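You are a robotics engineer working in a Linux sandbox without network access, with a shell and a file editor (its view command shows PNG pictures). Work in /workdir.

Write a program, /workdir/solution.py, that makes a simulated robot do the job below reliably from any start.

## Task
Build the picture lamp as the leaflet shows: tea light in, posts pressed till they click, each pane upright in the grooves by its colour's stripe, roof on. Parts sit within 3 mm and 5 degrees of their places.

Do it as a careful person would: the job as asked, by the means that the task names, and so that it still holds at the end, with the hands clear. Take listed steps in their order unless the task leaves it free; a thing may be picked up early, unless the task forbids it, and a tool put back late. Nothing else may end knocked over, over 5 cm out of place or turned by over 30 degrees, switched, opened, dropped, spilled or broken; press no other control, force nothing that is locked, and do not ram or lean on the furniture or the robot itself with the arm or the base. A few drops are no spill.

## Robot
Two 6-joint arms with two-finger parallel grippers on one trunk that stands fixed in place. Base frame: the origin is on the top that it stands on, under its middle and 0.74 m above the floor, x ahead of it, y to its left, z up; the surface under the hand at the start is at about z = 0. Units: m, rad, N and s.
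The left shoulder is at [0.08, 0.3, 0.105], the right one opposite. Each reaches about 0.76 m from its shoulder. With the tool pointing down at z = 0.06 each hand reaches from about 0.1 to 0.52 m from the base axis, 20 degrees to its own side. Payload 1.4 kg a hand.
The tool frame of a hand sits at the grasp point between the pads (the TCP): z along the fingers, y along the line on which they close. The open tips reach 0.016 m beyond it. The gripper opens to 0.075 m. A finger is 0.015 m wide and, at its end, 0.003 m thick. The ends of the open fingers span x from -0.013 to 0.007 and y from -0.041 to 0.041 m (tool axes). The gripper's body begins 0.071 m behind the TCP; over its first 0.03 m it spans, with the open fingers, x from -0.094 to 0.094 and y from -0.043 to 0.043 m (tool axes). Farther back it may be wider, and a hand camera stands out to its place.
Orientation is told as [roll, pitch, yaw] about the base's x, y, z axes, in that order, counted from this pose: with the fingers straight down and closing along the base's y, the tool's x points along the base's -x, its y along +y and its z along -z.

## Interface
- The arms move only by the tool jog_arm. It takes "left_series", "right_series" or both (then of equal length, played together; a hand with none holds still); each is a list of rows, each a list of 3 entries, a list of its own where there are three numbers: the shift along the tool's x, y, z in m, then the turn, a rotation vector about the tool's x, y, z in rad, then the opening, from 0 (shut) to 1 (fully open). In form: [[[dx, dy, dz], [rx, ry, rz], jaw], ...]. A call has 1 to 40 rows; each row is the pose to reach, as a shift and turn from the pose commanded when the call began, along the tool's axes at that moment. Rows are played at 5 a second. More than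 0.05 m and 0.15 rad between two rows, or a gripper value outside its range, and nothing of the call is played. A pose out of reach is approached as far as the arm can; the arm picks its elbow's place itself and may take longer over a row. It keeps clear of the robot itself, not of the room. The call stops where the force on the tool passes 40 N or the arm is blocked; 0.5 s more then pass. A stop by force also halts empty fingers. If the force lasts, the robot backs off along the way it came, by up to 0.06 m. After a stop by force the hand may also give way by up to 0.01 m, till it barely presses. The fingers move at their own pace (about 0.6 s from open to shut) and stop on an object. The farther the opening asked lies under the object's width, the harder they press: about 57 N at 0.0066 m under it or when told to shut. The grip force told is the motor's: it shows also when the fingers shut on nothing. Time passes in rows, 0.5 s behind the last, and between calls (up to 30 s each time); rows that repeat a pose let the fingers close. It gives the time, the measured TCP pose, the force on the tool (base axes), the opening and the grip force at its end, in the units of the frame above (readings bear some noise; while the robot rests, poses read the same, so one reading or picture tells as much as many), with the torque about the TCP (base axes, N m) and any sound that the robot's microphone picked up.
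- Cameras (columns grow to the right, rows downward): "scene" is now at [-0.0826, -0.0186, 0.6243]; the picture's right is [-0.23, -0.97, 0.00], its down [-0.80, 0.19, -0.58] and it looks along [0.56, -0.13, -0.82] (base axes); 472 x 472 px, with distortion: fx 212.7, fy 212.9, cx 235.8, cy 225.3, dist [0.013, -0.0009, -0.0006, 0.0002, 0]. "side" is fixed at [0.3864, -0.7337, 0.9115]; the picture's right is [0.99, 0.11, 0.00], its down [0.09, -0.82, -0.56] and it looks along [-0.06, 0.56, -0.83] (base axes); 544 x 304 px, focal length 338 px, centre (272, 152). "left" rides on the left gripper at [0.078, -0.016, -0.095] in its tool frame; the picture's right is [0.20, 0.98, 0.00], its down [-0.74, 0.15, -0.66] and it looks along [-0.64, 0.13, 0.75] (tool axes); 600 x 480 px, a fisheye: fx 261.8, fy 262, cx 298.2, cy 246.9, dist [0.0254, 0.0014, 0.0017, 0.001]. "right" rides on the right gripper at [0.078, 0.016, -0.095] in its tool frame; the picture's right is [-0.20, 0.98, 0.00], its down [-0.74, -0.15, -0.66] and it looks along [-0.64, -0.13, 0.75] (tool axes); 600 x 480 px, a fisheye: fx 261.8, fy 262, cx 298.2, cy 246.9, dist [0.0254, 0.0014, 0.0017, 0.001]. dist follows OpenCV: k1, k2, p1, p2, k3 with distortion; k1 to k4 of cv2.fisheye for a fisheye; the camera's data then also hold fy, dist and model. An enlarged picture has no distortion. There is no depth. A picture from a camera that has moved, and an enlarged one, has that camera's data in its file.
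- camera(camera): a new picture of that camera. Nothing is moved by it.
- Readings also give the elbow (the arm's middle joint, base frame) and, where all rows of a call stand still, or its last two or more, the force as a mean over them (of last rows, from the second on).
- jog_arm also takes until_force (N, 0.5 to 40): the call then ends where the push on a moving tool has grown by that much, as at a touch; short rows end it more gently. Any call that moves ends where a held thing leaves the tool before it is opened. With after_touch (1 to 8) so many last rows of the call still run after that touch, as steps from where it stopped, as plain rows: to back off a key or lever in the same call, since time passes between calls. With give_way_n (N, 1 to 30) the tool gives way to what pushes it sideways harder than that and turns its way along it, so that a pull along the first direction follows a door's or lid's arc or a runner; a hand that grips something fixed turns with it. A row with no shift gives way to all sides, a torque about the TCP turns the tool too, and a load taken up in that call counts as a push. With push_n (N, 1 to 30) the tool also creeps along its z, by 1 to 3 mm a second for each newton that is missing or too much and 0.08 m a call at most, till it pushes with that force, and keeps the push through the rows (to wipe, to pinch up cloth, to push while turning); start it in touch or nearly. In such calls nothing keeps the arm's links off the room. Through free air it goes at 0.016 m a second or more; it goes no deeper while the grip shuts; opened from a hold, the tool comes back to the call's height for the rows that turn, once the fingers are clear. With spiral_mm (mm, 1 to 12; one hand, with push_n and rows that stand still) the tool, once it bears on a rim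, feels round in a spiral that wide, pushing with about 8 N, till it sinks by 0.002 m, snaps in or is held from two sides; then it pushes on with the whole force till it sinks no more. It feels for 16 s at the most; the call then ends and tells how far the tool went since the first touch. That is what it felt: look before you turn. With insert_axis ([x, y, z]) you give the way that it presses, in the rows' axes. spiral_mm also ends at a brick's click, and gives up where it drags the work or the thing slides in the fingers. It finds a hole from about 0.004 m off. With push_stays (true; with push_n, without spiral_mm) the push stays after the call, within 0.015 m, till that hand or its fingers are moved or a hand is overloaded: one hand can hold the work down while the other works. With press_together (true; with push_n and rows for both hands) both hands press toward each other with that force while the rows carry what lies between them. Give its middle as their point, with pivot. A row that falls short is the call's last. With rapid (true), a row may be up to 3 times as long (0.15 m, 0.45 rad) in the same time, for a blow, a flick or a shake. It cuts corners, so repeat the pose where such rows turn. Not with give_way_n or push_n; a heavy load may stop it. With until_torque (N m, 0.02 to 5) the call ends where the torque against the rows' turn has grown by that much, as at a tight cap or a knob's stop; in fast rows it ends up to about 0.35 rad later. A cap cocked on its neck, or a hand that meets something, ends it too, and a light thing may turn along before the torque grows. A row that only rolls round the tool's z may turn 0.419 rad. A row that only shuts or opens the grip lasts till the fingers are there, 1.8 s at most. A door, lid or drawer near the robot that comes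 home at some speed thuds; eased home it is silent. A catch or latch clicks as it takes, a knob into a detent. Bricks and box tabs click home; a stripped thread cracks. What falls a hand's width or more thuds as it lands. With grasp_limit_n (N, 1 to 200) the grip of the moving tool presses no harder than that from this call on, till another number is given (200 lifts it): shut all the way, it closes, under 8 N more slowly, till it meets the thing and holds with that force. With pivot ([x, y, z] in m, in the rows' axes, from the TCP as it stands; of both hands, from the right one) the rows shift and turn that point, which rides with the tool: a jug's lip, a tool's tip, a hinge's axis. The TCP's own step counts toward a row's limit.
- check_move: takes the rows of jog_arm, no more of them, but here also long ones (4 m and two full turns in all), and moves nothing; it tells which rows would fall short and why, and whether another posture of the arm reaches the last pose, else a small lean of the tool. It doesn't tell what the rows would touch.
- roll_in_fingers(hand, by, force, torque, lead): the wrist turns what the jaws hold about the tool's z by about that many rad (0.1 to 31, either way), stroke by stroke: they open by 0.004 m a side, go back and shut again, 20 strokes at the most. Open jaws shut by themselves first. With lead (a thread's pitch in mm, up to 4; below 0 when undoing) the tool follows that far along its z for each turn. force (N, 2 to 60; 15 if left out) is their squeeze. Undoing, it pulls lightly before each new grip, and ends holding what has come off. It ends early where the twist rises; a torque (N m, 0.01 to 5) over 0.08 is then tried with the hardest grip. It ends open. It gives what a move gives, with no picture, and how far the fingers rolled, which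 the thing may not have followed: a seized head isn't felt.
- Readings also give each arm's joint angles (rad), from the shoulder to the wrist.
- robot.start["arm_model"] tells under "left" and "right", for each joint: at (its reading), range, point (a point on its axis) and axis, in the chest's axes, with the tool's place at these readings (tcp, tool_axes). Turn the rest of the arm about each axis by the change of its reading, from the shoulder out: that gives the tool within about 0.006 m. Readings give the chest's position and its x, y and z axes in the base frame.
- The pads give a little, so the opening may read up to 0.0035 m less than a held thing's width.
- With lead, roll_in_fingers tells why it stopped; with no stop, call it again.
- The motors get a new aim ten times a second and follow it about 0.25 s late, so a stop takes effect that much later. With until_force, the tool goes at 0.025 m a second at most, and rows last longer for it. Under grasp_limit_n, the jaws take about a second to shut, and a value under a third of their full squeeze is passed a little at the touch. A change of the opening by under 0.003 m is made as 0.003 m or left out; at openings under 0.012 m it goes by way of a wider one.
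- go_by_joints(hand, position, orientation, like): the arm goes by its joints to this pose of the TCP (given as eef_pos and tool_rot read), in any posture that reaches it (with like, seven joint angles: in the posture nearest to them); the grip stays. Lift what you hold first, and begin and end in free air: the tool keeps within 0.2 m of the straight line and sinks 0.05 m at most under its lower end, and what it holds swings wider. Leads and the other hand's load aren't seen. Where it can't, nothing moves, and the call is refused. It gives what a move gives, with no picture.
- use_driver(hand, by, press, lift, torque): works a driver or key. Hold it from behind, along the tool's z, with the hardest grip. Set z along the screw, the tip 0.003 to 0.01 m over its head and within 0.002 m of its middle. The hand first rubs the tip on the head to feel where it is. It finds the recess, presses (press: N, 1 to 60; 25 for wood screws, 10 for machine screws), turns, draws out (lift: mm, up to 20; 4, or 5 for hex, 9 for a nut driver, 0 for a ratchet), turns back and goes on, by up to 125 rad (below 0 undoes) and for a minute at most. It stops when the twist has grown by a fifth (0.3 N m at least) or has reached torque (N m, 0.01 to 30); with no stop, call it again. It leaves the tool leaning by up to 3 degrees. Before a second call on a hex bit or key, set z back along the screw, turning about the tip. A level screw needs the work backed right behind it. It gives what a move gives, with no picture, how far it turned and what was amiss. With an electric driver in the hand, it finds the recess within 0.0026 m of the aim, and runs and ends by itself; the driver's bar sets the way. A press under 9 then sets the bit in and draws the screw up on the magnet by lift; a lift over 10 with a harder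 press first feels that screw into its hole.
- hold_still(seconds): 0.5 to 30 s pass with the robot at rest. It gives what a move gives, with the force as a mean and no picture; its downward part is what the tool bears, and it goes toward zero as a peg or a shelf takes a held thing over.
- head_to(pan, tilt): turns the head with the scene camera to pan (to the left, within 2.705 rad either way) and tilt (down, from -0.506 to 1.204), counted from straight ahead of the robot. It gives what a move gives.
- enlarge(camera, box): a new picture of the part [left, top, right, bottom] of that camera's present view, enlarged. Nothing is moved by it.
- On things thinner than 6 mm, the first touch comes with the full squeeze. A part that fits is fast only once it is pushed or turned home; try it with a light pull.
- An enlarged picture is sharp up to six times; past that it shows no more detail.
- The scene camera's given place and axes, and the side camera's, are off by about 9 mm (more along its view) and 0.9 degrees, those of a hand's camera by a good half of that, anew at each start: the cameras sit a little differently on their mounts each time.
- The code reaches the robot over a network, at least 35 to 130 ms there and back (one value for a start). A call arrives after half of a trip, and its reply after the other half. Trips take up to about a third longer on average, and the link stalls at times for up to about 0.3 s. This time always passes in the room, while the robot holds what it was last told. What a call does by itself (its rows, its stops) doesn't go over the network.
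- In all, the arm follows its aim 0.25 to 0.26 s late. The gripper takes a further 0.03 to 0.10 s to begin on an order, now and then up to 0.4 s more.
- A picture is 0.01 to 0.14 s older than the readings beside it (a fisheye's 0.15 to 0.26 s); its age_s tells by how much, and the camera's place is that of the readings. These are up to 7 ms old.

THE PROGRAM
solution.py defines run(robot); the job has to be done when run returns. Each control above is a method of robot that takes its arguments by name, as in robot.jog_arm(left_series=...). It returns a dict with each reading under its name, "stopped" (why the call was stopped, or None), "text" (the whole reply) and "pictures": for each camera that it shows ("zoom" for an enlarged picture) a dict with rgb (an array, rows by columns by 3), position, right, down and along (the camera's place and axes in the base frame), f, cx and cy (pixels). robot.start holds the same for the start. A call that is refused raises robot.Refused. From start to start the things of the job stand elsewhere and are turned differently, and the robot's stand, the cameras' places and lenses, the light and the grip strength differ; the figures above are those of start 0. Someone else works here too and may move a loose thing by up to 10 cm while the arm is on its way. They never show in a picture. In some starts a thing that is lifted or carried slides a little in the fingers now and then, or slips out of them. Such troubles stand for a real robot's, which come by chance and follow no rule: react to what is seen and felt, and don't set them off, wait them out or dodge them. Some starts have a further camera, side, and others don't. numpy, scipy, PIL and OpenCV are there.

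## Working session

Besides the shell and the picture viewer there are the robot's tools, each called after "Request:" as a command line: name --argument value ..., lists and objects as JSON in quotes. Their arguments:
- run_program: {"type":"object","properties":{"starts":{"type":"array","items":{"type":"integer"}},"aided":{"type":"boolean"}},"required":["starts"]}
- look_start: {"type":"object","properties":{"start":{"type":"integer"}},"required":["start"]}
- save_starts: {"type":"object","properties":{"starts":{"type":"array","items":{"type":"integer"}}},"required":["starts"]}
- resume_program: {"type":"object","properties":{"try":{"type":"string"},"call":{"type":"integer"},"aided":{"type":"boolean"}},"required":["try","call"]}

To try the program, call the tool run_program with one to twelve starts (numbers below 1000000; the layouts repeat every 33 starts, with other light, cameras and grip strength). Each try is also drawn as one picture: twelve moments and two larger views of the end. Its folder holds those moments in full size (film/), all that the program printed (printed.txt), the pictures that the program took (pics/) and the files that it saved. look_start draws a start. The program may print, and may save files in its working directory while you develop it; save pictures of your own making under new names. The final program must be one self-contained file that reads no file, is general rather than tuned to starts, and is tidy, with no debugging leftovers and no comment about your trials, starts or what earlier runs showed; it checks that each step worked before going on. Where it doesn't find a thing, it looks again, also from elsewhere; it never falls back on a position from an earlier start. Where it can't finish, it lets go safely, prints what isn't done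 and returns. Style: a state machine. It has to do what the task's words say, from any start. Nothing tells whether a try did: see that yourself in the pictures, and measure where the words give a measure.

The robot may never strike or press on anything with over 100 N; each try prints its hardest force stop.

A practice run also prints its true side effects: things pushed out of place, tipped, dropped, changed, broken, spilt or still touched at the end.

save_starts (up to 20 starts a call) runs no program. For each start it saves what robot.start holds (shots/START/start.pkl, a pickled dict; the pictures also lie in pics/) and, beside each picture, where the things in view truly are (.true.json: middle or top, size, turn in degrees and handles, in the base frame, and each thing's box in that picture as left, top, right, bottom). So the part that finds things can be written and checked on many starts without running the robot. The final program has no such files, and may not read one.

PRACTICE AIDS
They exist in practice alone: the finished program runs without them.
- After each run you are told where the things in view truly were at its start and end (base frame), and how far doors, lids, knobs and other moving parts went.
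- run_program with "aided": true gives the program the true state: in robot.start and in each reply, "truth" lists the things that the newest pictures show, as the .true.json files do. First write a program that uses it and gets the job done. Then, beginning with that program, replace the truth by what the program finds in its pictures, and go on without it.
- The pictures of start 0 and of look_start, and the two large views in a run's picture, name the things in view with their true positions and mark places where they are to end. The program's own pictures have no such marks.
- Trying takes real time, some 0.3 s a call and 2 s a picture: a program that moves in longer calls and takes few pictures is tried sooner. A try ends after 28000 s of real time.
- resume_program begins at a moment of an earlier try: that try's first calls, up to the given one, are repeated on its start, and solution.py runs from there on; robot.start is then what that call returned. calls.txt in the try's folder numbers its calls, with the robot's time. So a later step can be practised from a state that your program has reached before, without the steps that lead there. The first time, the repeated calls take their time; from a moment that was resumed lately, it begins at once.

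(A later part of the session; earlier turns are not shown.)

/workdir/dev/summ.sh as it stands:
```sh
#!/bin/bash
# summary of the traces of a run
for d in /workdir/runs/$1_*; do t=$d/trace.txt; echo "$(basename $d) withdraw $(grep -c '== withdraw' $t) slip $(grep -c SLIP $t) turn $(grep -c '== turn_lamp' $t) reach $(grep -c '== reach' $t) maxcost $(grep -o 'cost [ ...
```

Request:
run_program --starts '[264,265,266,267,268,269,270,271,272,273,274,275]'

```text
start 264: the program ran to its end; ended at 657 s after 569 calls; force stops 0; side effects: none; picture: runs/047_start264/film.png
truly, at the start (base frame, m): picture lamp base middle [0.309, -0.168, 0.013], turned -65.0 degrees; electric tea light middle [0.244, -0.367, 0.018], turned 19.0 degrees; red picture pane middle [0.505, -0.401, 0.054], turned -81.0 degrees; blue picture pane middle [0.425, -0.414, 0.054], turned -81.0 degrees; green picture pane middle [0.549, -0.394, 0.054], turned -81.0 degrees; yellow picture pane middle [0.466, -0.407, 0.054], turned -81.0 degrees; picture lamp roof middle [0.277, 0.114, 0.028], turned -81.0 degrees; corner post middle [0.115, 0.044, 0.06], turned -52.0 degrees; corner post middle [0.142, 0.008, 0.06], turned -52.0 degrees; corner post middle [0.17, -0.027, 0.06], turned -52.0 degrees; corner post middle [0.197, -0.063, 0.06], turned -52.0 degrees; mug middle [0.22, 0.548, 0.048], turned 93.0 degrees; pane holder middle [0.486, -0.404, 0.012], turned -81.0 degrees; post holder middle [0.156, -0.01, 0.015], turned -52.0 degrees; picture lamp leaflet middle [0.64, -0.06, 0.133], turned -44.0 degrees
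truly, at the end (base frame, m): picture lamp base middle [0.305, -0.169, 0.013], turned -85.0 degrees; electric tea light middle [0.304, -0.17, 0.037], turned 54.0 degrees; red picture pane middle [0.257, -0.173, 0.068], turned 95.0 degrees; blue picture pane middle [0.309, -0.217, 0.068], turned 5.0 degrees; green picture pane middle [0.353, -0.165, 0.068], turned 95.0 degrees; yellow picture pane middle [0.3, -0.121, 0.068], turned 5.0 degrees; picture lamp roof middle [0.305, -0.168, 0.138], turned -175.0 degrees; corner post middle [0.261, -0.221, 0.064], turned -175.0 degrees; corner post middle [0.252, -0.126, 0.064], turned -85.0 degrees; corner post middle [0.357, -0.212, 0.064], turned -85.0 degrees; corner post middle [0.348, -0.117, 0.064], turned -84.0 degrees
The lamp is built.

start 265: the program ran to its end; ended at 677 s after 636 calls; force stops 0; side effects: none; picture: runs/047_start265/film.png
truly, at the start (base frame, m): picture lamp base middle [0.358, 0.041, 0.013], turned 138.0 degrees; electric tea light middle [0.097, 0.115, 0.018], turned 156.0 degrees; red picture pane middle [0.238, -0.123, 0.054], turned -145.0 degrees; blue picture pane middle [0.192, -0.056, 0.054], turned -145.0 degrees; green picture pane middle [0.264, -0.16, 0.054], turned -145.0 degrees; yellow picture pane middle [0.216, -0.091, 0.054], turned -145.0 degrees; picture lamp roof middle [0.505, 0.203, 0.028], turned -172.0 degrees; corner post middle [0.382, 0.416, 0.06], turned -108.0 degrees; corner post middle [0.368, 0.373, 0.06], turned -108.0 degrees; corner post middle [0.354, 0.331, 0.06], turned -108.0 degrees; corner post middle [0.341, 0.288, 0.06], turned -108.0 degrees; post holder middle [0.361, 0.352, 0.015], turned -108.0 degrees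; pane holder middle [0.227, -0.107, 0.012], turned -145.0 degrees; picture lamp leaflet middle [0.558, -0.173, 0.133], turned -133.0 degrees; snake plant middle [0.176, -0.595, 0.25], turned -112.0 degrees
truly, at the end (base frame, m): picture lamp base middle [0.358, 0.041, 0.013], turned 138.0 degrees; electric tea light middle [0.358, 0.041, 0.037], turned 111.0 degrees; red picture pane middle [0.389, 0.076, 0.068], turned -42.0 degrees; blue picture pane middle [0.322, 0.073, 0.068], turned -132.0 degrees; green picture pane middle [0.326, 0.004, 0.068], turned -42.0 degrees; yellow picture pane middle [0.394, 0.009, 0.068], turned -131.0 degrees; picture lamp roof middle [0.359, 0.041, 0.138], turned 139.0 degrees; corner post middle [0.29, 0.037, 0.064], turned -132.0 degrees; corner post middle [0.354, 0.108, 0.064], turned -132.0 degrees; corner post middle [0.362, -0.027, 0.064], turned -132.0 degrees; corner post middle [0.426, 0.045, 0.064], turned -131.0 degrees; picture lamp leaflet middle [0.558, -0.173, 0.133], turned -133.0 degrees; post holder middle [0.361, 0.351, 0.015], turned -108.0 degrees
The lamp is built.

start 266: the program ran to its end; ended at 686 s after 578 calls; force stops 0; side effects: none; picture: runs/047_start266/film.png
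truly, at the start (base frame, m): picture lamp base middle [0.394, 0.323, 0.013], turned 164.0 degrees; electric tea light middle [0.142, 0.273, 0.018], turned 175.0 degrees; red picture pane middle [0.326, 0.082, 0.054], turned -96.0 degrees; blue picture pane middle [0.245, 0.091, 0.054], turned -96.0 degrees; green picture pane middle [0.371, 0.077, 0.054], turned -96.0 degrees; yellow picture pane middle [0.287, 0.086, 0.054], turned -96.0 degrees; picture lamp roof middle [0.461, 0.645, 0.028], turned -67.0 degrees; corner post middle [0.319, 0.682, 0.06], turned -131.0 degrees; corner post middle [0.289, 0.648, 0.06], turned -131.0 degrees; corner post middle [0.26, 0.614, 0.06], turned -131.0 degrees; corner post middle [0.23, 0.58, 0.06], turned -131.0 degrees; snake plant middle [0.598, -0.282, 0.25], turned -74.0 degrees; picture lamp leaflet middle [0.645, 0.313, 0.133], turned -94.0 degrees; pane holder middle [0.307, 0.084, 0.012], turned -96.0 degrees; post holder middle [0.275, 0.631, 0.015], turned -131.0 degrees
truly, at the end (base frame, m): picture lamp base middle [0.39, 0.322, 0.013], turned 144.0 degrees; electric tea light middle [0.39, 0.321, 0.037], turned -119.0 degrees; red picture pane middle [0.418, 0.361, 0.068], turned -35.0 degrees; blue picture pane middle [0.351, 0.35, 0.068], turned 54.0 degrees; green picture pane middle [0.362, 0.283, 0.068], turned -35.0 degrees; yellow picture pane middle [0.43, 0.294, 0.068], turned 54.0 degrees; picture lamp roof middle [0.39, 0.322, 0.138], turned -126.0 degrees; corner post middle [0.323, 0.311, 0.064], turned 145.0 degrees; corner post middle [0.457, 0.333, 0.064], turned 143.0 degrees; corner post middle [0.401, 0.255, 0.064], turned 143.0 degrees; corner post middle [0.379, 0.389, 0.064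], turned 144.0 degrees
DEV c516 the roof is not where it was
The lamp is built.

start 267: the program ran to its end; ended at 506 s after 353 calls; force stops 0; side effects: none; picture: runs/047_start267/film.png
truly, at the start (base frame, m): picture lamp base middle [0.424, 0.086, 0.013], turned 106.0 degrees; electric tea light middle [0.186, 0.066, 0.018], turned -37.0 degrees; red picture pane middle [0.444, -0.237, 0.054], turned -121.0 degrees; blue picture pane middle [0.374, -0.194, 0.054], turned -121.0 degrees; green picture pane middle [0.482, -0.26, 0.054], turned -121.0 degrees; yellow picture pane middle [0.41, -0.216, 0.054], turned -121.0 degrees; picture lamp roof middle [0.435, 0.322, 0.028], turned -7.0 degrees; corner post middle [0.223, 0.358, 0.06], turned -71.0 degrees; corner post middle [0.238, 0.315, 0.06], turned -71.0 degrees; corner post middle [0.253, 0.273, 0.06], turned -71.0 degrees; corner post middle [0.268, 0.23, 0.06], turned -71.0 degrees; pane holder middle [0.427, -0.226, 0.012], turned -121.0 degrees; post holder middle [0.246, 0.294, 0.015], turned -71.0 degrees; picture lamp leaflet middle [0.679, 0.146, 0.133], turned -82.0 degrees; snake plant middle [0.75, -0.493, 0.25], turned -64.0 degrees
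truly, at the end (base frame, m): picture lamp base middle [0.424, 0.086, 0.013], turned 106.0 degrees; electric tea light middle [0.382, 0.058, 0.037], turned -42.0 degrees; red picture pane middle [0.444, -0.237, 0.054], turned -121.0 degrees; blue picture pane middle [0.374, -0.194, 0.054], turned -121.0 degrees; green picture pane middle [0.482, -0.26, 0.054], turned -121.0 degrees; yellow picture pane middle [0.41, -0.216, 0.054], turned -121.0 degrees; picture lamp roof middle [0.435, 0.322, 0.028], turned -7.0 degrees; corner post middle [0.223, 0.358, 0.06], turned -71.0 degrees; corner post middle [0.238, 0.315, 0.06], turned -71.0 degrees; corner post middle [0.253, 0.273, 0.06], turned -71.0 degrees; corner post middle [0.268, 0.23, 0.06], turned -71.0 degrees; post holder middle [0.246, 0.294, 0.015], turned -71.0 degrees
DEV c26 the left arm fell short: stopped in row 10 (left hand): the held thing left the tool; the commanded pose is now the measured one
DEV c37 the tea light is not seen in its place
DEV c90 the tea light cannot be found
DEV c145 the tea light is not where it was
DEV c198 the tea light cannot be found
DEV c244 the tea light is not where it was
DEV c297 the tea light cannot be found
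DEV c350 the tea light cannot be found
Not done: tea light, post 1, post 2, post 3, post 4, blue pane, green pane, yellow pane, red pane, roof (the left arm fell short: stopped in row 10 (left hand): the held thing left the tool; the commanded pose is now the measured one; the tea light is not seen in its place; the tea light cannot be found; the tea light is not where it was).

start 268: the program ran to its end; ended at 672 s after 621 calls; force stops 0; side effects: none; picture: runs/047_start268/film.png
truly, at the start (base frame, m): picture lamp base middle [0.478, -0.013, 0.013], turned 19.0 degrees; electric tea light middle [0.284, -0.081, 0.018], turned 170.0 degrees; red picture pane middle [0.236, -0.197, 0.054], turned -109.0 degrees; blue picture pane middle [0.158, -0.171, 0.054], turned -109.0 degrees; green picture pane middle [0.278, -0.211, 0.054], turned -109.0 degrees; yellow picture pane middle [0.198, -0.184, 0.054], turned -109.0 degrees; picture lamp roof middle [0.413, 0.2, 0.028], turned -177.0 degrees; corner post middle [0.243, 0.209, 0.06], turned -111.0 degrees; corner post middle [0.227, 0.167, 0.06], turned -111.0 degrees; corner post middle [0.211, 0.125, 0.06], turned -111.0 degrees; corner post middle [0.195, 0.082, 0.06], turned -111.0 degrees; pane holder middle [0.217, -0.191, 0.012], turned -109.0 degrees; post holder middle [0.219, 0.146, 0.015], turned -111.0 degrees; picture lamp leaflet middle [0.708, -0.009, 0.133], turned -96.0 degrees; snake plant middle [0.622, -0.668, 0.25], turned -76.0 degrees; mug middle [0.774, 0.543, 0.048], turned 44.0 degrees
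truly, at the end (base frame, m): picture lamp base middle [0.487, -0.017, 0.013], turned 40.0 degrees; electric tea light middle [0.486, -0.018, 0.037], turned -152.0 degrees; red picture pane middle [0.517, -0.055, 0.068], turned -140.0 degrees; blue picture pane middle [0.523, 0.013, 0.068], turned -50.0 degrees; green picture pane middle [0.456, 0.02, 0.068], turned -141.0 degrees; yellow picture pane middle [0.45, -0.048, 0.068], turned -50.0 degrees; picture lamp roof middle [0.487, -0.018, 0.138], turned 130.0 degrees; corner post middle [0.481, -0.085, 0.064], turned -140.0 degrees; corner post middle [0.492, 0.05, 0.064], turned -138.0 degrees; corner post middle [0.554, -0.023, 0.064], turned -138.0 degrees; corner post middle [0.419, -0.011, 0.064], turned -137.0 degrees
The lamp is built.

start 269: the program ran to its end; ended at 590 s after 550 calls; force stops 0; side effects: none; picture: runs/047_start269/film.png
truly, at the start (base frame, m): picture lamp base middle [0.251, 0.16, 0.013], turned 22.0 degrees; electric tea light middle [0.065, 0.122, 0.018], turned -166.0 degrees; red picture pane middle [0.22, -0.17, 0.054], turned -124.0 degrees; blue picture pane middle [0.153, -0.125, 0.054], turned -124.0 degrees; green picture pane middle [0.257, -0.195, 0.054], turned -124.0 degrees; yellow picture pane middle [0.187, -0.148, 0.054], turned -124.0 degrees; picture lamp roof middle [0.496, 0.136, 0.028], turned -139.0 degrees; corner post middle [0.498, 0.345, 0.06], turned -136.0 degrees; corner post middle [0.465, 0.314, 0.06], turned -136.0 degrees; corner post middle [0.433, 0.283, 0.06], turned -136.0 degrees; corner post middle [0.4, 0.252, 0.06], turned -136.0 degrees; snake plant middle [0.026, -0.611, 0.25], turned -121.0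 degrees; pane holder middle [0.204, -0.159, 0.012], turned -124.0 degrees; post holder middle [0.449, 0.299, 0.015], turned -136.0 degrees; picture lamp leaflet middle [0.513, -0.175, 0.133], turned -142.0 degrees
truly, at the end (base frame, m): picture lamp base middle [0.251, 0.16, 0.013], turned 22.0 degrees; electric tea light middle [0.251, 0.16, 0.037], turned -139.0 degrees; red picture pane middle [0.27, 0.115, 0.068], turned 22.0 degrees; blue picture pane middle [0.296, 0.178, 0.068], turned -68.0 degrees; green picture pane middle [0.234, 0.204, 0.068], turned 22.0 degrees; yellow picture pane middle [0.207, 0.142, 0.068], turned -68.0 degrees; picture lamp roof middle [0.252, 0.16, 0.138], turned -158.0 degrees; corner post middle [0.225, 0.097, 0.064], turned 111.0 degrees; corner post middle [0.189, 0.186, 0.064], turned 112.0 degrees; corner post middle [0.278, 0.222, 0.064], turned -69.0 degrees; corner post middle [0.314, 0.133, 0.064], turned -159.0 degrees; picture lamp leaflet middle [0.513, -0.175, 0.133], turned -142.0 degrees; post holder middle [0.449, 0.299, 0.015], turned -136.0 degrees
DEV c493 the left arm fell short: stopped in row 5 (left hand): the held thing left the tool; the commanded pose is now the measured one
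The lamp is built.

start 270: the program ran to its end; ended at 609 s after 585 calls; force stops 0; side effects: none; picture: runs/047_start270/film.png
truly, at the start (base frame, m): picture lamp base middle [0.384, -0.097, 0.013], turned -75.0 degrees; electric tea light middle [0.255, -0.23, 0.018], turned -130.0 degrees; red picture pane middle [0.415, -0.308, 0.054], turned -126.0 degrees; blue picture pane middle [0.349, -0.261, 0.054], turned -126.0 degrees; green picture pane middle [0.451, -0.334, 0.054], turned -126.0 degrees; yellow picture pane middle [0.383, -0.285, 0.054], turned -126.0 degrees; picture lamp roof middle [0.436, 0.14, 0.028], turned -140.0 degrees; corner post middle [0.211, 0.21, 0.06], turned -103.0 degrees; corner post middle [0.2, 0.166, 0.06], turned -103.0 degrees; corner post middle [0.19, 0.122, 0.06], turned -103.0 degrees; corner post middle [0.18, 0.078, 0.06], turned -103.0 degrees; pane holder middle [0.399, -0.297, 0.012], turned -126.0 degrees; post holder middle [0.195, 0.144, 0.015], turned -103.0 degrees; picture lamp leaflet middle [0.644, -0.123, 0.133], turned -100.0 degrees; snake plant middle [0.635, -0.673, 0.25], turned -76.0 degrees; mug middle [0.779, 0.539, 0.048], turned 44.0 degrees
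truly, at the end (base frame, m): picture lamp base middle [0.381, -0.1, 0.013], turned -96.0 degrees; electric tea light middle [0.382, -0.101, 0.037], turned -136.0 degrees; red picture pane middle [0.333, -0.095, 0.068], turned -96.0 degrees; blue picture pane middle [0.376, -0.148, 0.068], turned 174.0 degrees; green picture pane middle [0.429, -0.106, 0.068], turned -96.0 degrees; yellow picture pane middle [0.386, -0.052, 0.068], turned 174.0 degrees; picture lamp roof middle [0.381, -0.1, 0.138], turned 174.0 degrees; corner post middle [0.328, -0.143, 0.064], turned 173.0 degrees; corner post middle [0.339, -0.047, 0.064], turned 176.0 degrees; corner post middle [0.434, -0.058, 0.064], turned 174.0 degrees; corner post middle [0.423, -0.153, 0.064], turned 173.0 degrees; pane holder middle [0.399, -0.297, 0.012], turned -126.0 degrees
The lamp is built.

start 271: the program ran to its end; ended at 594 s after 549 calls; force stops 0; side effects: none; picture: runs/047_start271/film.png
truly, at the start (base frame, m): picture lamp base middle [0.378, -0.013, 0.013], turned -146.0 degrees; electric tea light middle [0.193, 0.053, 0.018], turned 103.0 degrees; red picture pane middle [0.19, -0.178, 0.054], turned -110.0 degrees; blue picture pane middle [0.114, -0.149, 0.054], turned -110.0 degrees; green picture pane middle [0.232, -0.193, 0.054], turned -110.0 degrees; yellow picture pane middle [0.153, -0.164, 0.054], turned -110.0 degrees; picture lamp roof middle [0.521, 0.163, 0.028], turned -90.0 degrees; corner post middle [0.556, 0.395, 0.06], turned -156.0 degrees; corner post middle [0.515, 0.376, 0.06], turned -156.0 degrees; corner post middle [0.474, 0.358, 0.06], turned -156.0 degrees; corner post middle [0.433, 0.339, 0.06], turned -156.0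 degrees; pane holder middle [0.172, -0.171, 0.012], turned -110.0 degrees; snake plant middle [0.099, -0.568, 0.25], turned -118.0 degrees; post holder middle [0.495, 0.367, 0.015], turned -156.0 degrees; picture lamp leaflet middle [0.543, -0.154, 0.133], turned -139.0 degrees
truly, at the end (base frame, m): picture lamp base middle [0.378, -0.013, 0.013], turned -146.0 degrees; electric tea light middle [0.379, -0.014, 0.037], turned 79.0 degrees; red picture pane middle [0.352, 0.027, 0.068], turned -147.0 degrees; blue picture pane middle [0.338, -0.04, 0.068], turned -56.0 degrees; green picture pane middle [0.405, -0.053, 0.068], turned -146.0 degrees; yellow picture pane middle [0.418, 0.014, 0.068], turned -56.0 degrees; picture lamp roof middle [0.379, -0.013, 0.138], turned -146.0 degrees; corner post middle [0.445, -0.027, 0.064], turned 124.0 degrees; corner post middle [0.365, -0.08, 0.064], turned 124.0 degrees; corner post middle [0.392, 0.053, 0.064], turned 124.0 degrees; corner post middle [0.312, 0.0, 0.064], turned 124.0 degrees; picture lamp leaflet middle [0.543, -0.154, 0.133], turned -139.0 degrees
The lamp is built.

start 272: the program ran to its end; ended at 692 s after 650 calls; force stops 0; side effects: none; picture: runs/047_start272/film.png
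truly, at the start (base frame, m): picture lamp base middle [0.462, -0.121, 0.013], turned 166.0 degrees; electric tea light middle [0.208, -0.071, 0.018], turned 149.0 degrees; red picture pane middle [0.232, -0.323, 0.054], turned -84.0 degrees; blue picture pane middle [0.151, -0.331, 0.054], turned -84.0 degrees; green picture pane middle [0.276, -0.319, 0.054], turned -84.0 degrees; yellow picture pane middle [0.193, -0.327, 0.054], turned -84.0 degrees; picture lamp roof middle [0.499, 0.156, 0.028], turned 6.0 degrees; corner post middle [0.219, 0.225, 0.06], turned -92.0 degrees; corner post middle [0.217, 0.18, 0.06], turned -92.0 degrees; corner post middle [0.215, 0.135, 0.06], turned -92.0 degrees; corner post middle [0.214, 0.09, 0.06], turned -92.0 degrees; pane holder middle [0.212, -0.325, 0.012], turned -84.0 degrees; post holder middle [0.216, 0.157, 0.015], turned -92.0 degrees; picture lamp leaflet middle [0.688, -0.107, 0.133], turned -95.0 degrees; snake plant middle [0.629, -0.655, 0.25], turned -75.0 degrees; mug middle [0.76, 0.558, 0.048], turned 45.0 degrees
truly, at the end (base frame, m): picture lamp base middle [0.46, -0.12, 0.013], turned 144.0 degrees; electric tea light middle [0.459, -0.12, 0.037], turned 101.0 degrees; red picture pane middle [0.489, -0.081, 0.068], turned -36.0 degrees; blue picture pane middle [0.422, -0.091, 0.068], turned 54.0 degrees; green picture pane middle [0.432, -0.159, 0.068], turned -36.0 degrees; yellow picture pane middle [0.499, -0.148, 0.068], turned 54.0 degrees; picture lamp roof middle [0.461, -0.12, 0.138], turned -36.0 degrees; corner post middle [0.393, -0.13, 0.064], turned 143.0 degrees; corner post middle [0.528, -0.11, 0.064], turned 145.0 degrees; corner post middle [0.471, -0.187, 0.064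], turned 145.0 degrees; corner post middle [0.45, -0.053, 0.064], turned -122.0 degrees
The lamp is built.

start 273: the program ran to its end; ended at 657 s after 573 calls; force stops 0; side effects: none; picture: runs/047_start273/film.png
truly, at the start (base frame, m): picture lamp base middle [0.225, -0.063, 0.013], turned -132.0 degrees; electric tea light middle [0.332, -0.239, 0.018], turned -134.0 degrees; red picture pane middle [0.286, -0.412, 0.054], turned -96.0 degrees; blue picture pane middle [0.205, -0.403, 0.054], turned -96.0 degrees; green picture pane middle [0.33, -0.417, 0.054], turned -96.0 degrees; yellow picture pane middle [0.247, -0.408, 0.054], turned -96.0 degrees; picture lamp roof middle [0.428, 0.117, 0.028], turned -91.0 degrees; corner post middle [0.247, 0.242, 0.06], turned -121.0 degrees; corner post middle [0.224, 0.203, 0.06], turned -121.0 degrees; corner post middle [0.201, 0.165, 0.06], turned -121.0 degrees; corner post middle [0.178, 0.126, 0.06], turned -121.0 degrees; pane holder middle [0.266, -0.41, 0.012], turned -96.0 degrees; post holder middle [0.212, 0.184, 0.015], turned -121.0 degrees; mug middle [0.75, 0.48, 0.048], turned 47.0 degrees; picture lamp leaflet middle [0.655, -0.026, 0.133], turned -93.0 degrees
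truly, at the end (base frame, m): picture lamp base middle [0.223, -0.067, 0.013], turned -155.0 degrees; electric tea light middle [0.223, -0.068, 0.037], turned -119.0 degrees; red picture pane middle [0.202, -0.024, 0.068], turned 26.0 degrees; blue picture pane middle [0.18, -0.088, 0.068], turned 115.0 degrees; green picture pane middle [0.244, -0.111, 0.068], turned 26.0 degrees; yellow picture pane middle [0.266, -0.047, 0.068], turned 116.0 degrees; picture lamp roof middle [0.222, -0.067, 0.138], turned -64.0 degrees; corner post middle [0.2, -0.131, 0.064], turned -156.0 degrees; corner post middle [0.287, -0.09, 0.064], turned -154.0 degrees; corner post middle [0.159, -0.044, 0.064], turned -156.0 degrees; corner post middle [0.246, -0.003, 0.064], turned -154.0 degrees
DEV c21 the tea light is not where it was
The lamp is built.

start 274: the program ran to its end; ended at 730 s after 625 calls; force stops 0; side effects: none; picture: runs/047_start274/film.png
truly, at the start (base frame, m): picture lamp base middle [0.236, 0.193, 0.013], turned -31.0 degrees; electric tea light middle [0.184, 0.014, 0.018], turned 68.0 degrees; red picture pane middle [0.209, -0.174, 0.054], turned -117.0 degrees; blue picture pane middle [0.136, -0.138, 0.054], turned -117.0 degrees; green picture pane middle [0.249, -0.194, 0.054], turned -117.0 degrees; yellow picture pane middle [0.174, -0.156, 0.054], turned -117.0 degrees; picture lamp roof middle [0.593, 0.203, 0.028], turned 70.0 degrees; corner post middle [0.413, 0.476, 0.06], turned -130.0 degrees; corner post middle [0.384, 0.442, 0.06], turned -130.0 degrees; corner post middle [0.355, 0.407, 0.06], turned -130.0 degrees; corner post middle [0.326, 0.373, 0.06], turned -130.0 degrees; pane holder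 middle [0.191, -0.165, 0.012], turned -117.0 degrees; post holder middle [0.37, 0.425, 0.015], turned -130.0 degrees; picture lamp leaflet middle [0.54, -0.197, 0.133], turned -133.0 degrees; snake plant middle [0.175, -0.59, 0.25], turned -112.0 degrees
truly, at the end (base frame, m): picture lamp base middle [0.224, 0.195, 0.013], turned -41.0 degrees; electric tea light middle [0.223, 0.195, 0.037], turned 97.0 degrees; red picture pane middle [0.192, 0.159, 0.068], turned -40.0 degrees; blue picture pane middle [0.26, 0.163, 0.068], turned 49.0 degrees; green picture pane middle [0.255, 0.231, 0.068], turned -41.0 degrees; yellow picture pane middle [0.187, 0.227, 0.068], turned 49.0 degrees; picture lamp roof middle [0.224, 0.195, 0.138], turned 49.0 degrees; corner post middle [0.291, 0.2, 0.064], turned 139.0 degrees; corner post middle [0.229, 0.127, 0.064], turned 139.0 degrees; corner post middle [0.218, 0.263, 0.064], turned 139.0 degrees; corner post middle [0.156, 0.19, 0.064], turned 140.0 degrees; picture lamp leaflet middle [0.54, -0.197, 0.133], turned -133.0 degrees; post holder middle [0.37, 0.425, 0.015], turned -130.0 degrees
The lamp is built.

start 275: the program ran to its end; ended at 663 s after 589 calls; force stops 0; side effects: none; picture: runs/047_start275/film.png
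truly, at the start (base frame, m): picture lamp base middle [0.263, 0.136, 0.013], turned 110.0 degrees; electric tea light middle [0.158, -0.01, 0.018], turned 126.0 degrees; red picture pane middle [0.296, -0.149, 0.054], turned -146.0 degrees; blue picture pane middle [0.25, -0.082, 0.054], turned -146.0 degrees; green picture pane middle [0.321, -0.186, 0.054], turned -146.0 degrees; yellow picture pane middle [0.273, -0.116, 0.054], turned -146.0 degrees; picture lamp roof middle [0.563, 0.235, 0.028], turned 179.0 degrees; corner post middle [0.404, 0.446, 0.06], turned -110.0 degrees; corner post middle [0.389, 0.403, 0.06], turned -110.0 degrees; corner post middle [0.374, 0.361, 0.06], turned -110.0 degrees; corner post middle [0.358, 0.319, 0.06], turned -110.0 degrees; post holder middle [0.381, 0.382, 0.015], turned -110.0 degrees; pane holder middle [0.285, -0.132, 0.012], turned -146.0 degrees; picture lamp leaflet middle [0.559, -0.149, 0.133], turned -130.0 degrees; snake plant middle [0.2, -0.611, 0.25], turned -111.0 degrees
truly, at the end (base frame, m): picture lamp base middle [0.267, 0.136, 0.013], turned 126.0 degrees; electric tea light middle [0.266, 0.135, 0.037], turned 172.0 degrees; red picture pane middle [0.307, 0.163, 0.068], turned -55.0 degrees; blue picture pane middle [0.239, 0.174, 0.068], turned -144.0 degrees; green picture pane middle [0.228, 0.108, 0.068], turned -54.0 degrees; yellow picture pane middle [0.296, 0.097, 0.068], turned -144.0 degrees; picture lamp roof middle [0.268, 0.136, 0.138], turned 126.0 degrees; corner post middle [0.278, 0.203, 0.064], turned -145.0 degrees; corner post middle [0.2, 0.147, 0.064], turned -145.0 degrees; corner post middle [0.256, 0.069, 0.064], turned -145.0 degrees; corner post middle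 [0.334, 0.125, 0.064], turned -145.0 degrees
The lamp is built.
```

```bash
cd /workdir && dev/summ.sh 047 3 | cut -c1-260 && sed -n 1,140p runs/047_start267/trace.txt | cut -c1-200 | grep -v '   fit\|   kf' | head -90
```

```text
047_start264 withdraw 0 slip 1 turn 2 reach 10 maxcost 0.81 
047_start265 withdraw 1 slip 1 turn 0 reach 11 maxcost 1.22 
047_start266 withdraw 0 slip 0 turn 1 reach 11 maxcost 0.98 c516('the roof is not where it was') 
047_start267 withdraw 0 slip 0 turn 0 reach 3 maxcost 0.81 c026('the left arm fell short: stopped in row 10 (left hand): the held thing left the tool; the commanded pose is now the measured one') c037('the tea light is not seen in its place') c090('the tea lig
047_start268 withdraw 0 slip 4 turn 1 reach 10 maxcost 0.42 
047_start269 withdraw 0 slip 8 turn 0 reach 11 maxcost 1.16 c493('the left arm fell short: stopped in row 5 (left hand): the held thing left the tool; the commanded pose is now the measured one') 
047_start270 withdraw 0 slip 0 turn 1 reach 10 maxcost 0.35 
047_start271 withdraw 0 slip 3 turn 0 reach 10 maxcost 0.88 
047_start272 withdraw 0 slip 5 turn 1 reach 11 maxcost 1.34 
047_start273 withdraw 0 slip 3 turn 1 reach 11 maxcost 0.55 c021('the tea light is not where it was') 
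047_start274 withdraw 1 slip 4 turn 2 reach 11 maxcost 0.90 
047_start275 withdraw 0 slip 2 turn 2 reach 10 maxcost 0.60 
    0 c000 == prepare
   14 c007 == survey
   15 c014 find pic 4 [140. 140.  22.] 0.79 [429.4  76.1   7.7] 105
   15 c014 find pic 4 [189.6  59.6  29.8] 0.72 [252.4 286.3   8.2] -71
   15 c014 find pic 4 [109.8 159.8  23.9] 0.65 [ 430.4 -237.7    6.3] 58
   15 c014 find pic 4 [132.  132.   55.2] 0.80 [445.5 314.1   6.3] -98
   15 c014 find pic 4 [38. 38. 36.] 0.82 [194.9  59.6  -1.8] -24
   15 c014 find pic 4 [102.   50.4  89.3] 0.73 [627.6   0.   15.1] -83
   15 c014 == choose
   15 c014 == take_bearings
   26 c016 == choose
   26 c016 == reach tea light left tilt 10 z 25 cost 0.01
   33 c021 == grasp
   36 c022    jog left 7 {'until_force': 22} F [-0.8, -1.2, 1.6] open 0.0601 {}
   38 c023    jog left 1 {'grasp_limit_n': 5} F [0.0, 0.3, -0.1] open 0.0372 {}
   40 c025 == carry
   44 c026    jog left 13 {} F [0.2, 0.9, -0.2] open 0.0119 {'stopped': 'stopped in row 10 (left hand): the held thing left the tool;'}
   44 c026 !! SETBACK Setback('the left arm fell short: stopped in row 10 (left hand): the held thing left the tool; the commanded pose is now the measured one')
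   44 c026 == recover
   44 c026 == release
   46 c027    jog left 1 {'grasp_limit_n': 200} F [-1.4, 0.7, -0.6] open 0.0603 {}
   48 c028 == inspect
   50 c031 part base tea light 0.34 [  1.3   2.6  -2.8 |  4.4 -2.2  0.2]
   52 c034 part base tea light 0.21 [  0.4   1.8  -0.0 | -1.3  2.1  0.3]
   56 c037 part base tea light 0.36 [  1.3   2.6  -1.0 |  1.1 -0.8 -0.1]
   56 c037 !! SETBACK Setback('the tea light is not seen in its place')
   56 c037 == recover
   58 c038    jog left 1 {'grasp_limit_n': 200} F [-3.6, 3.1, -2.5] open 0.0603 {}
   61 c039 == survey
   66 c047 find pic 16 [140. 140.  22.] 1.06 [429.4  76.1   7.8] 105
   66 c047 find pic 16 [189.6  59.6  29.8] 1.01 [252.5 286.3   8.3] -71
   66 c047 find pic 16 [109.8 159.8  23.9] 0.90 [ 430.3 -237.7    6.4] 58
   66 c047 find pic 16 [132.  132.   55.2] 1.12 [445.6 314.1   6.3] 82
   66 c047 find pic 16 [38. 38. 36.] 0.14 [815.9 156.9   0.9] -90
   66 c047 find pic 16 [102.   50.4  89.3] 0.82 [650.1   2.2  -4.7] -83
   72 c054 find pic 17 [38. 38. 36.] 0.09 [724.7 261.6   2.1] -57
   77 c061 find pic 18 [38. 38. 36.] 0.07 [727.9 269.8   1. ] -42
   77 c070 find pic 19 [38. 38. 36.] 0.29 [755.9 219.6  -0.9] -120
   87 c072 find pic 20 [38. 38. 36.] 0.27 [ 426.8 -138.2    1.2] -66
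   92 c074 find pic 21 [38. 38. 36.] 0.20 [747.1 342.3  -1.4] -78
   98 c076 find pic 22 [38. 38. 36.] 0.34 [638.4 865.8   6.5] -6
  110 c079 find pic 23 [38. 38. 36.] 0.12 [ 585.  -135.6    1.1] -42
  116 c081 find pic 24 [38. 38. 36.] 0.18 [ 486.3 -131.7    1.8] 174
  121 c083 find pic 25 [38. 38. 36.] 0.36 [314.3 776.1  -1.3] 42
  126 c090 find pic 26 [38. 38. 36.] 0.11 [ 369.5 -292.3    1.5] -66
  126 c090 !! SETBACK Setback('the tea light cannot be found')
  126 c090 == recover
  126 c090 == survey
  134 c098 find pic 27 [140. 140.  22.] 1.07 [429.4  76.1   7.8] 105
  134 c098 find pic 27 [189.6  59.6  29.8] 1.01 [252.6 286.4   8.2] -71
  134 c098 find pic 27 [109.8 159.8  23.9] 0.90 [ 430.5 -237.7    6.2] 58
  134 c098 find pic 27 [132.  132.   55.2] 1.13 [445.6 314.1   6.3] -98
  134 c098 find pic 27 [38. 38. 36.] 0.09 [725.2 265.2   2.1] -6
  134 c098 find pic 27 [102.   50.4  89.3] 0.81 [649.8   2.4  -4.4] -83
  141 c105 find pic 28 [38. 38. 36.] 0.10 [722.6 261.2  -0.2] -54
  145 c112 find pic 29 [38. 38. 36.] 0.07 [723.9 268.8  -3. ] -36
  145 c121 find pic 30 [38. 38. 36.] 0.30 [693.1 260.2  -3.2] -132
  155 c123 find pic 31 [38. 38. 36.] 0.20 [ 411.6 -117.5   -1.3] -54
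  160 c125 find pic 32 [38. 38. 36.] 0.17 [ 426.2 -106.2    2.5] -114
  166 c127 find pic 33 [38. 38. 36.] 0.29 [638.8 868.5   3.5] 24
  177 c130 find pic 34 [38. 38. 36.] 0.07 [ 332.9 -210.1    0.1] -48
  183 c132 find pic 35 [38. 38. 36.] 0.41 [ 475.1 -137.2    1.1] 75
  188 c134 find pic 36 [38. 38. 36.] 0.34 [246.9 772.2   0.2] -15
  193 c141 find pic 37 [38. 38. 36.] 0.12 [ 371.7 -294.     1.1] -57
  193 c141 == choose
  193 c141 == take_bearings
  200 c143 == choose
  200 c143 == reach tea light right tilt 30 z 26 cost 0.56
  206 c145 !! SETBACK Setback('the tea light is not where it was')
  206 c145 == recover
  207 c146    jog right 1 {'grasp_limit_n': 200} F [3.5, 3.5, 0.8] open 0.0601 {}
  210 c147 == survey
  214 c155 find pic 40 [140. 140.  22.] 1.06 [429.4  76.2   7.8] 105
  214 c155 find pic 40 [189.6  59.6  29.8] 0.99 [252.5 286.4   8.3] -71
  214 c155 find pic 40 [109.8 159.8  23.9] 0.90 [ 430.4 -237.7    6.2] 58
  214 c155 find pic 40 [132.  132.   55.2] 1.15 [445.5 314.1   6.4] -98
  214 c155 find pic 40 [38. 38. 36.] 0.12 [283.4 189.9   2.2] 72
  214 c155 find pic 40 [102.   50.4  89.3] 0.83 [649.8   2.3  -4.4] -83
  221 c162 find pic 41 [38. 38. 36.] 0.14 [820.  160.5   0.1] -102
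  226 c169 find pic 42 [38. 38. 36.] 0.08 [ 471.9 -135.5   -3.1] -24
  226 c178 find pic 43 [38. 38. 36.] 0.28 [692.9 260.3  -3.3] -132
  236 c180 find pic 44 [38. 38. 36.] 0.28 [ 421.9 -127.8    0.8] -117
  242 c182 find pic 45 [38. 38. 36.] 0.19 [ 425.8 -105.3    2.7] -90
  248 c184 find pic 46 [38. 38. 36.] 0.30 [635.3 867.8   6. ] 24
  260 c187 find pic 47 [38. 38. 36.] 0.10 [ 387.4 -290.4    1.6] -51
  266 c189 find pic 48 [38. 38. 36.] 0.25 [ 495.8 -154.1    3.5] 60
  272 c191 find pic 49 [38. 38. 36.] 0.20 [ 468.8 -118.4   -0.2] -30
  277 c198 find pic 50 [38. 38. 36.] 0.09 [ 472.1 -136.5   -2.8] -60
  277 c198 !! SETBACK Setback('the tea light cannot be found')
  277 c198 == recover
```

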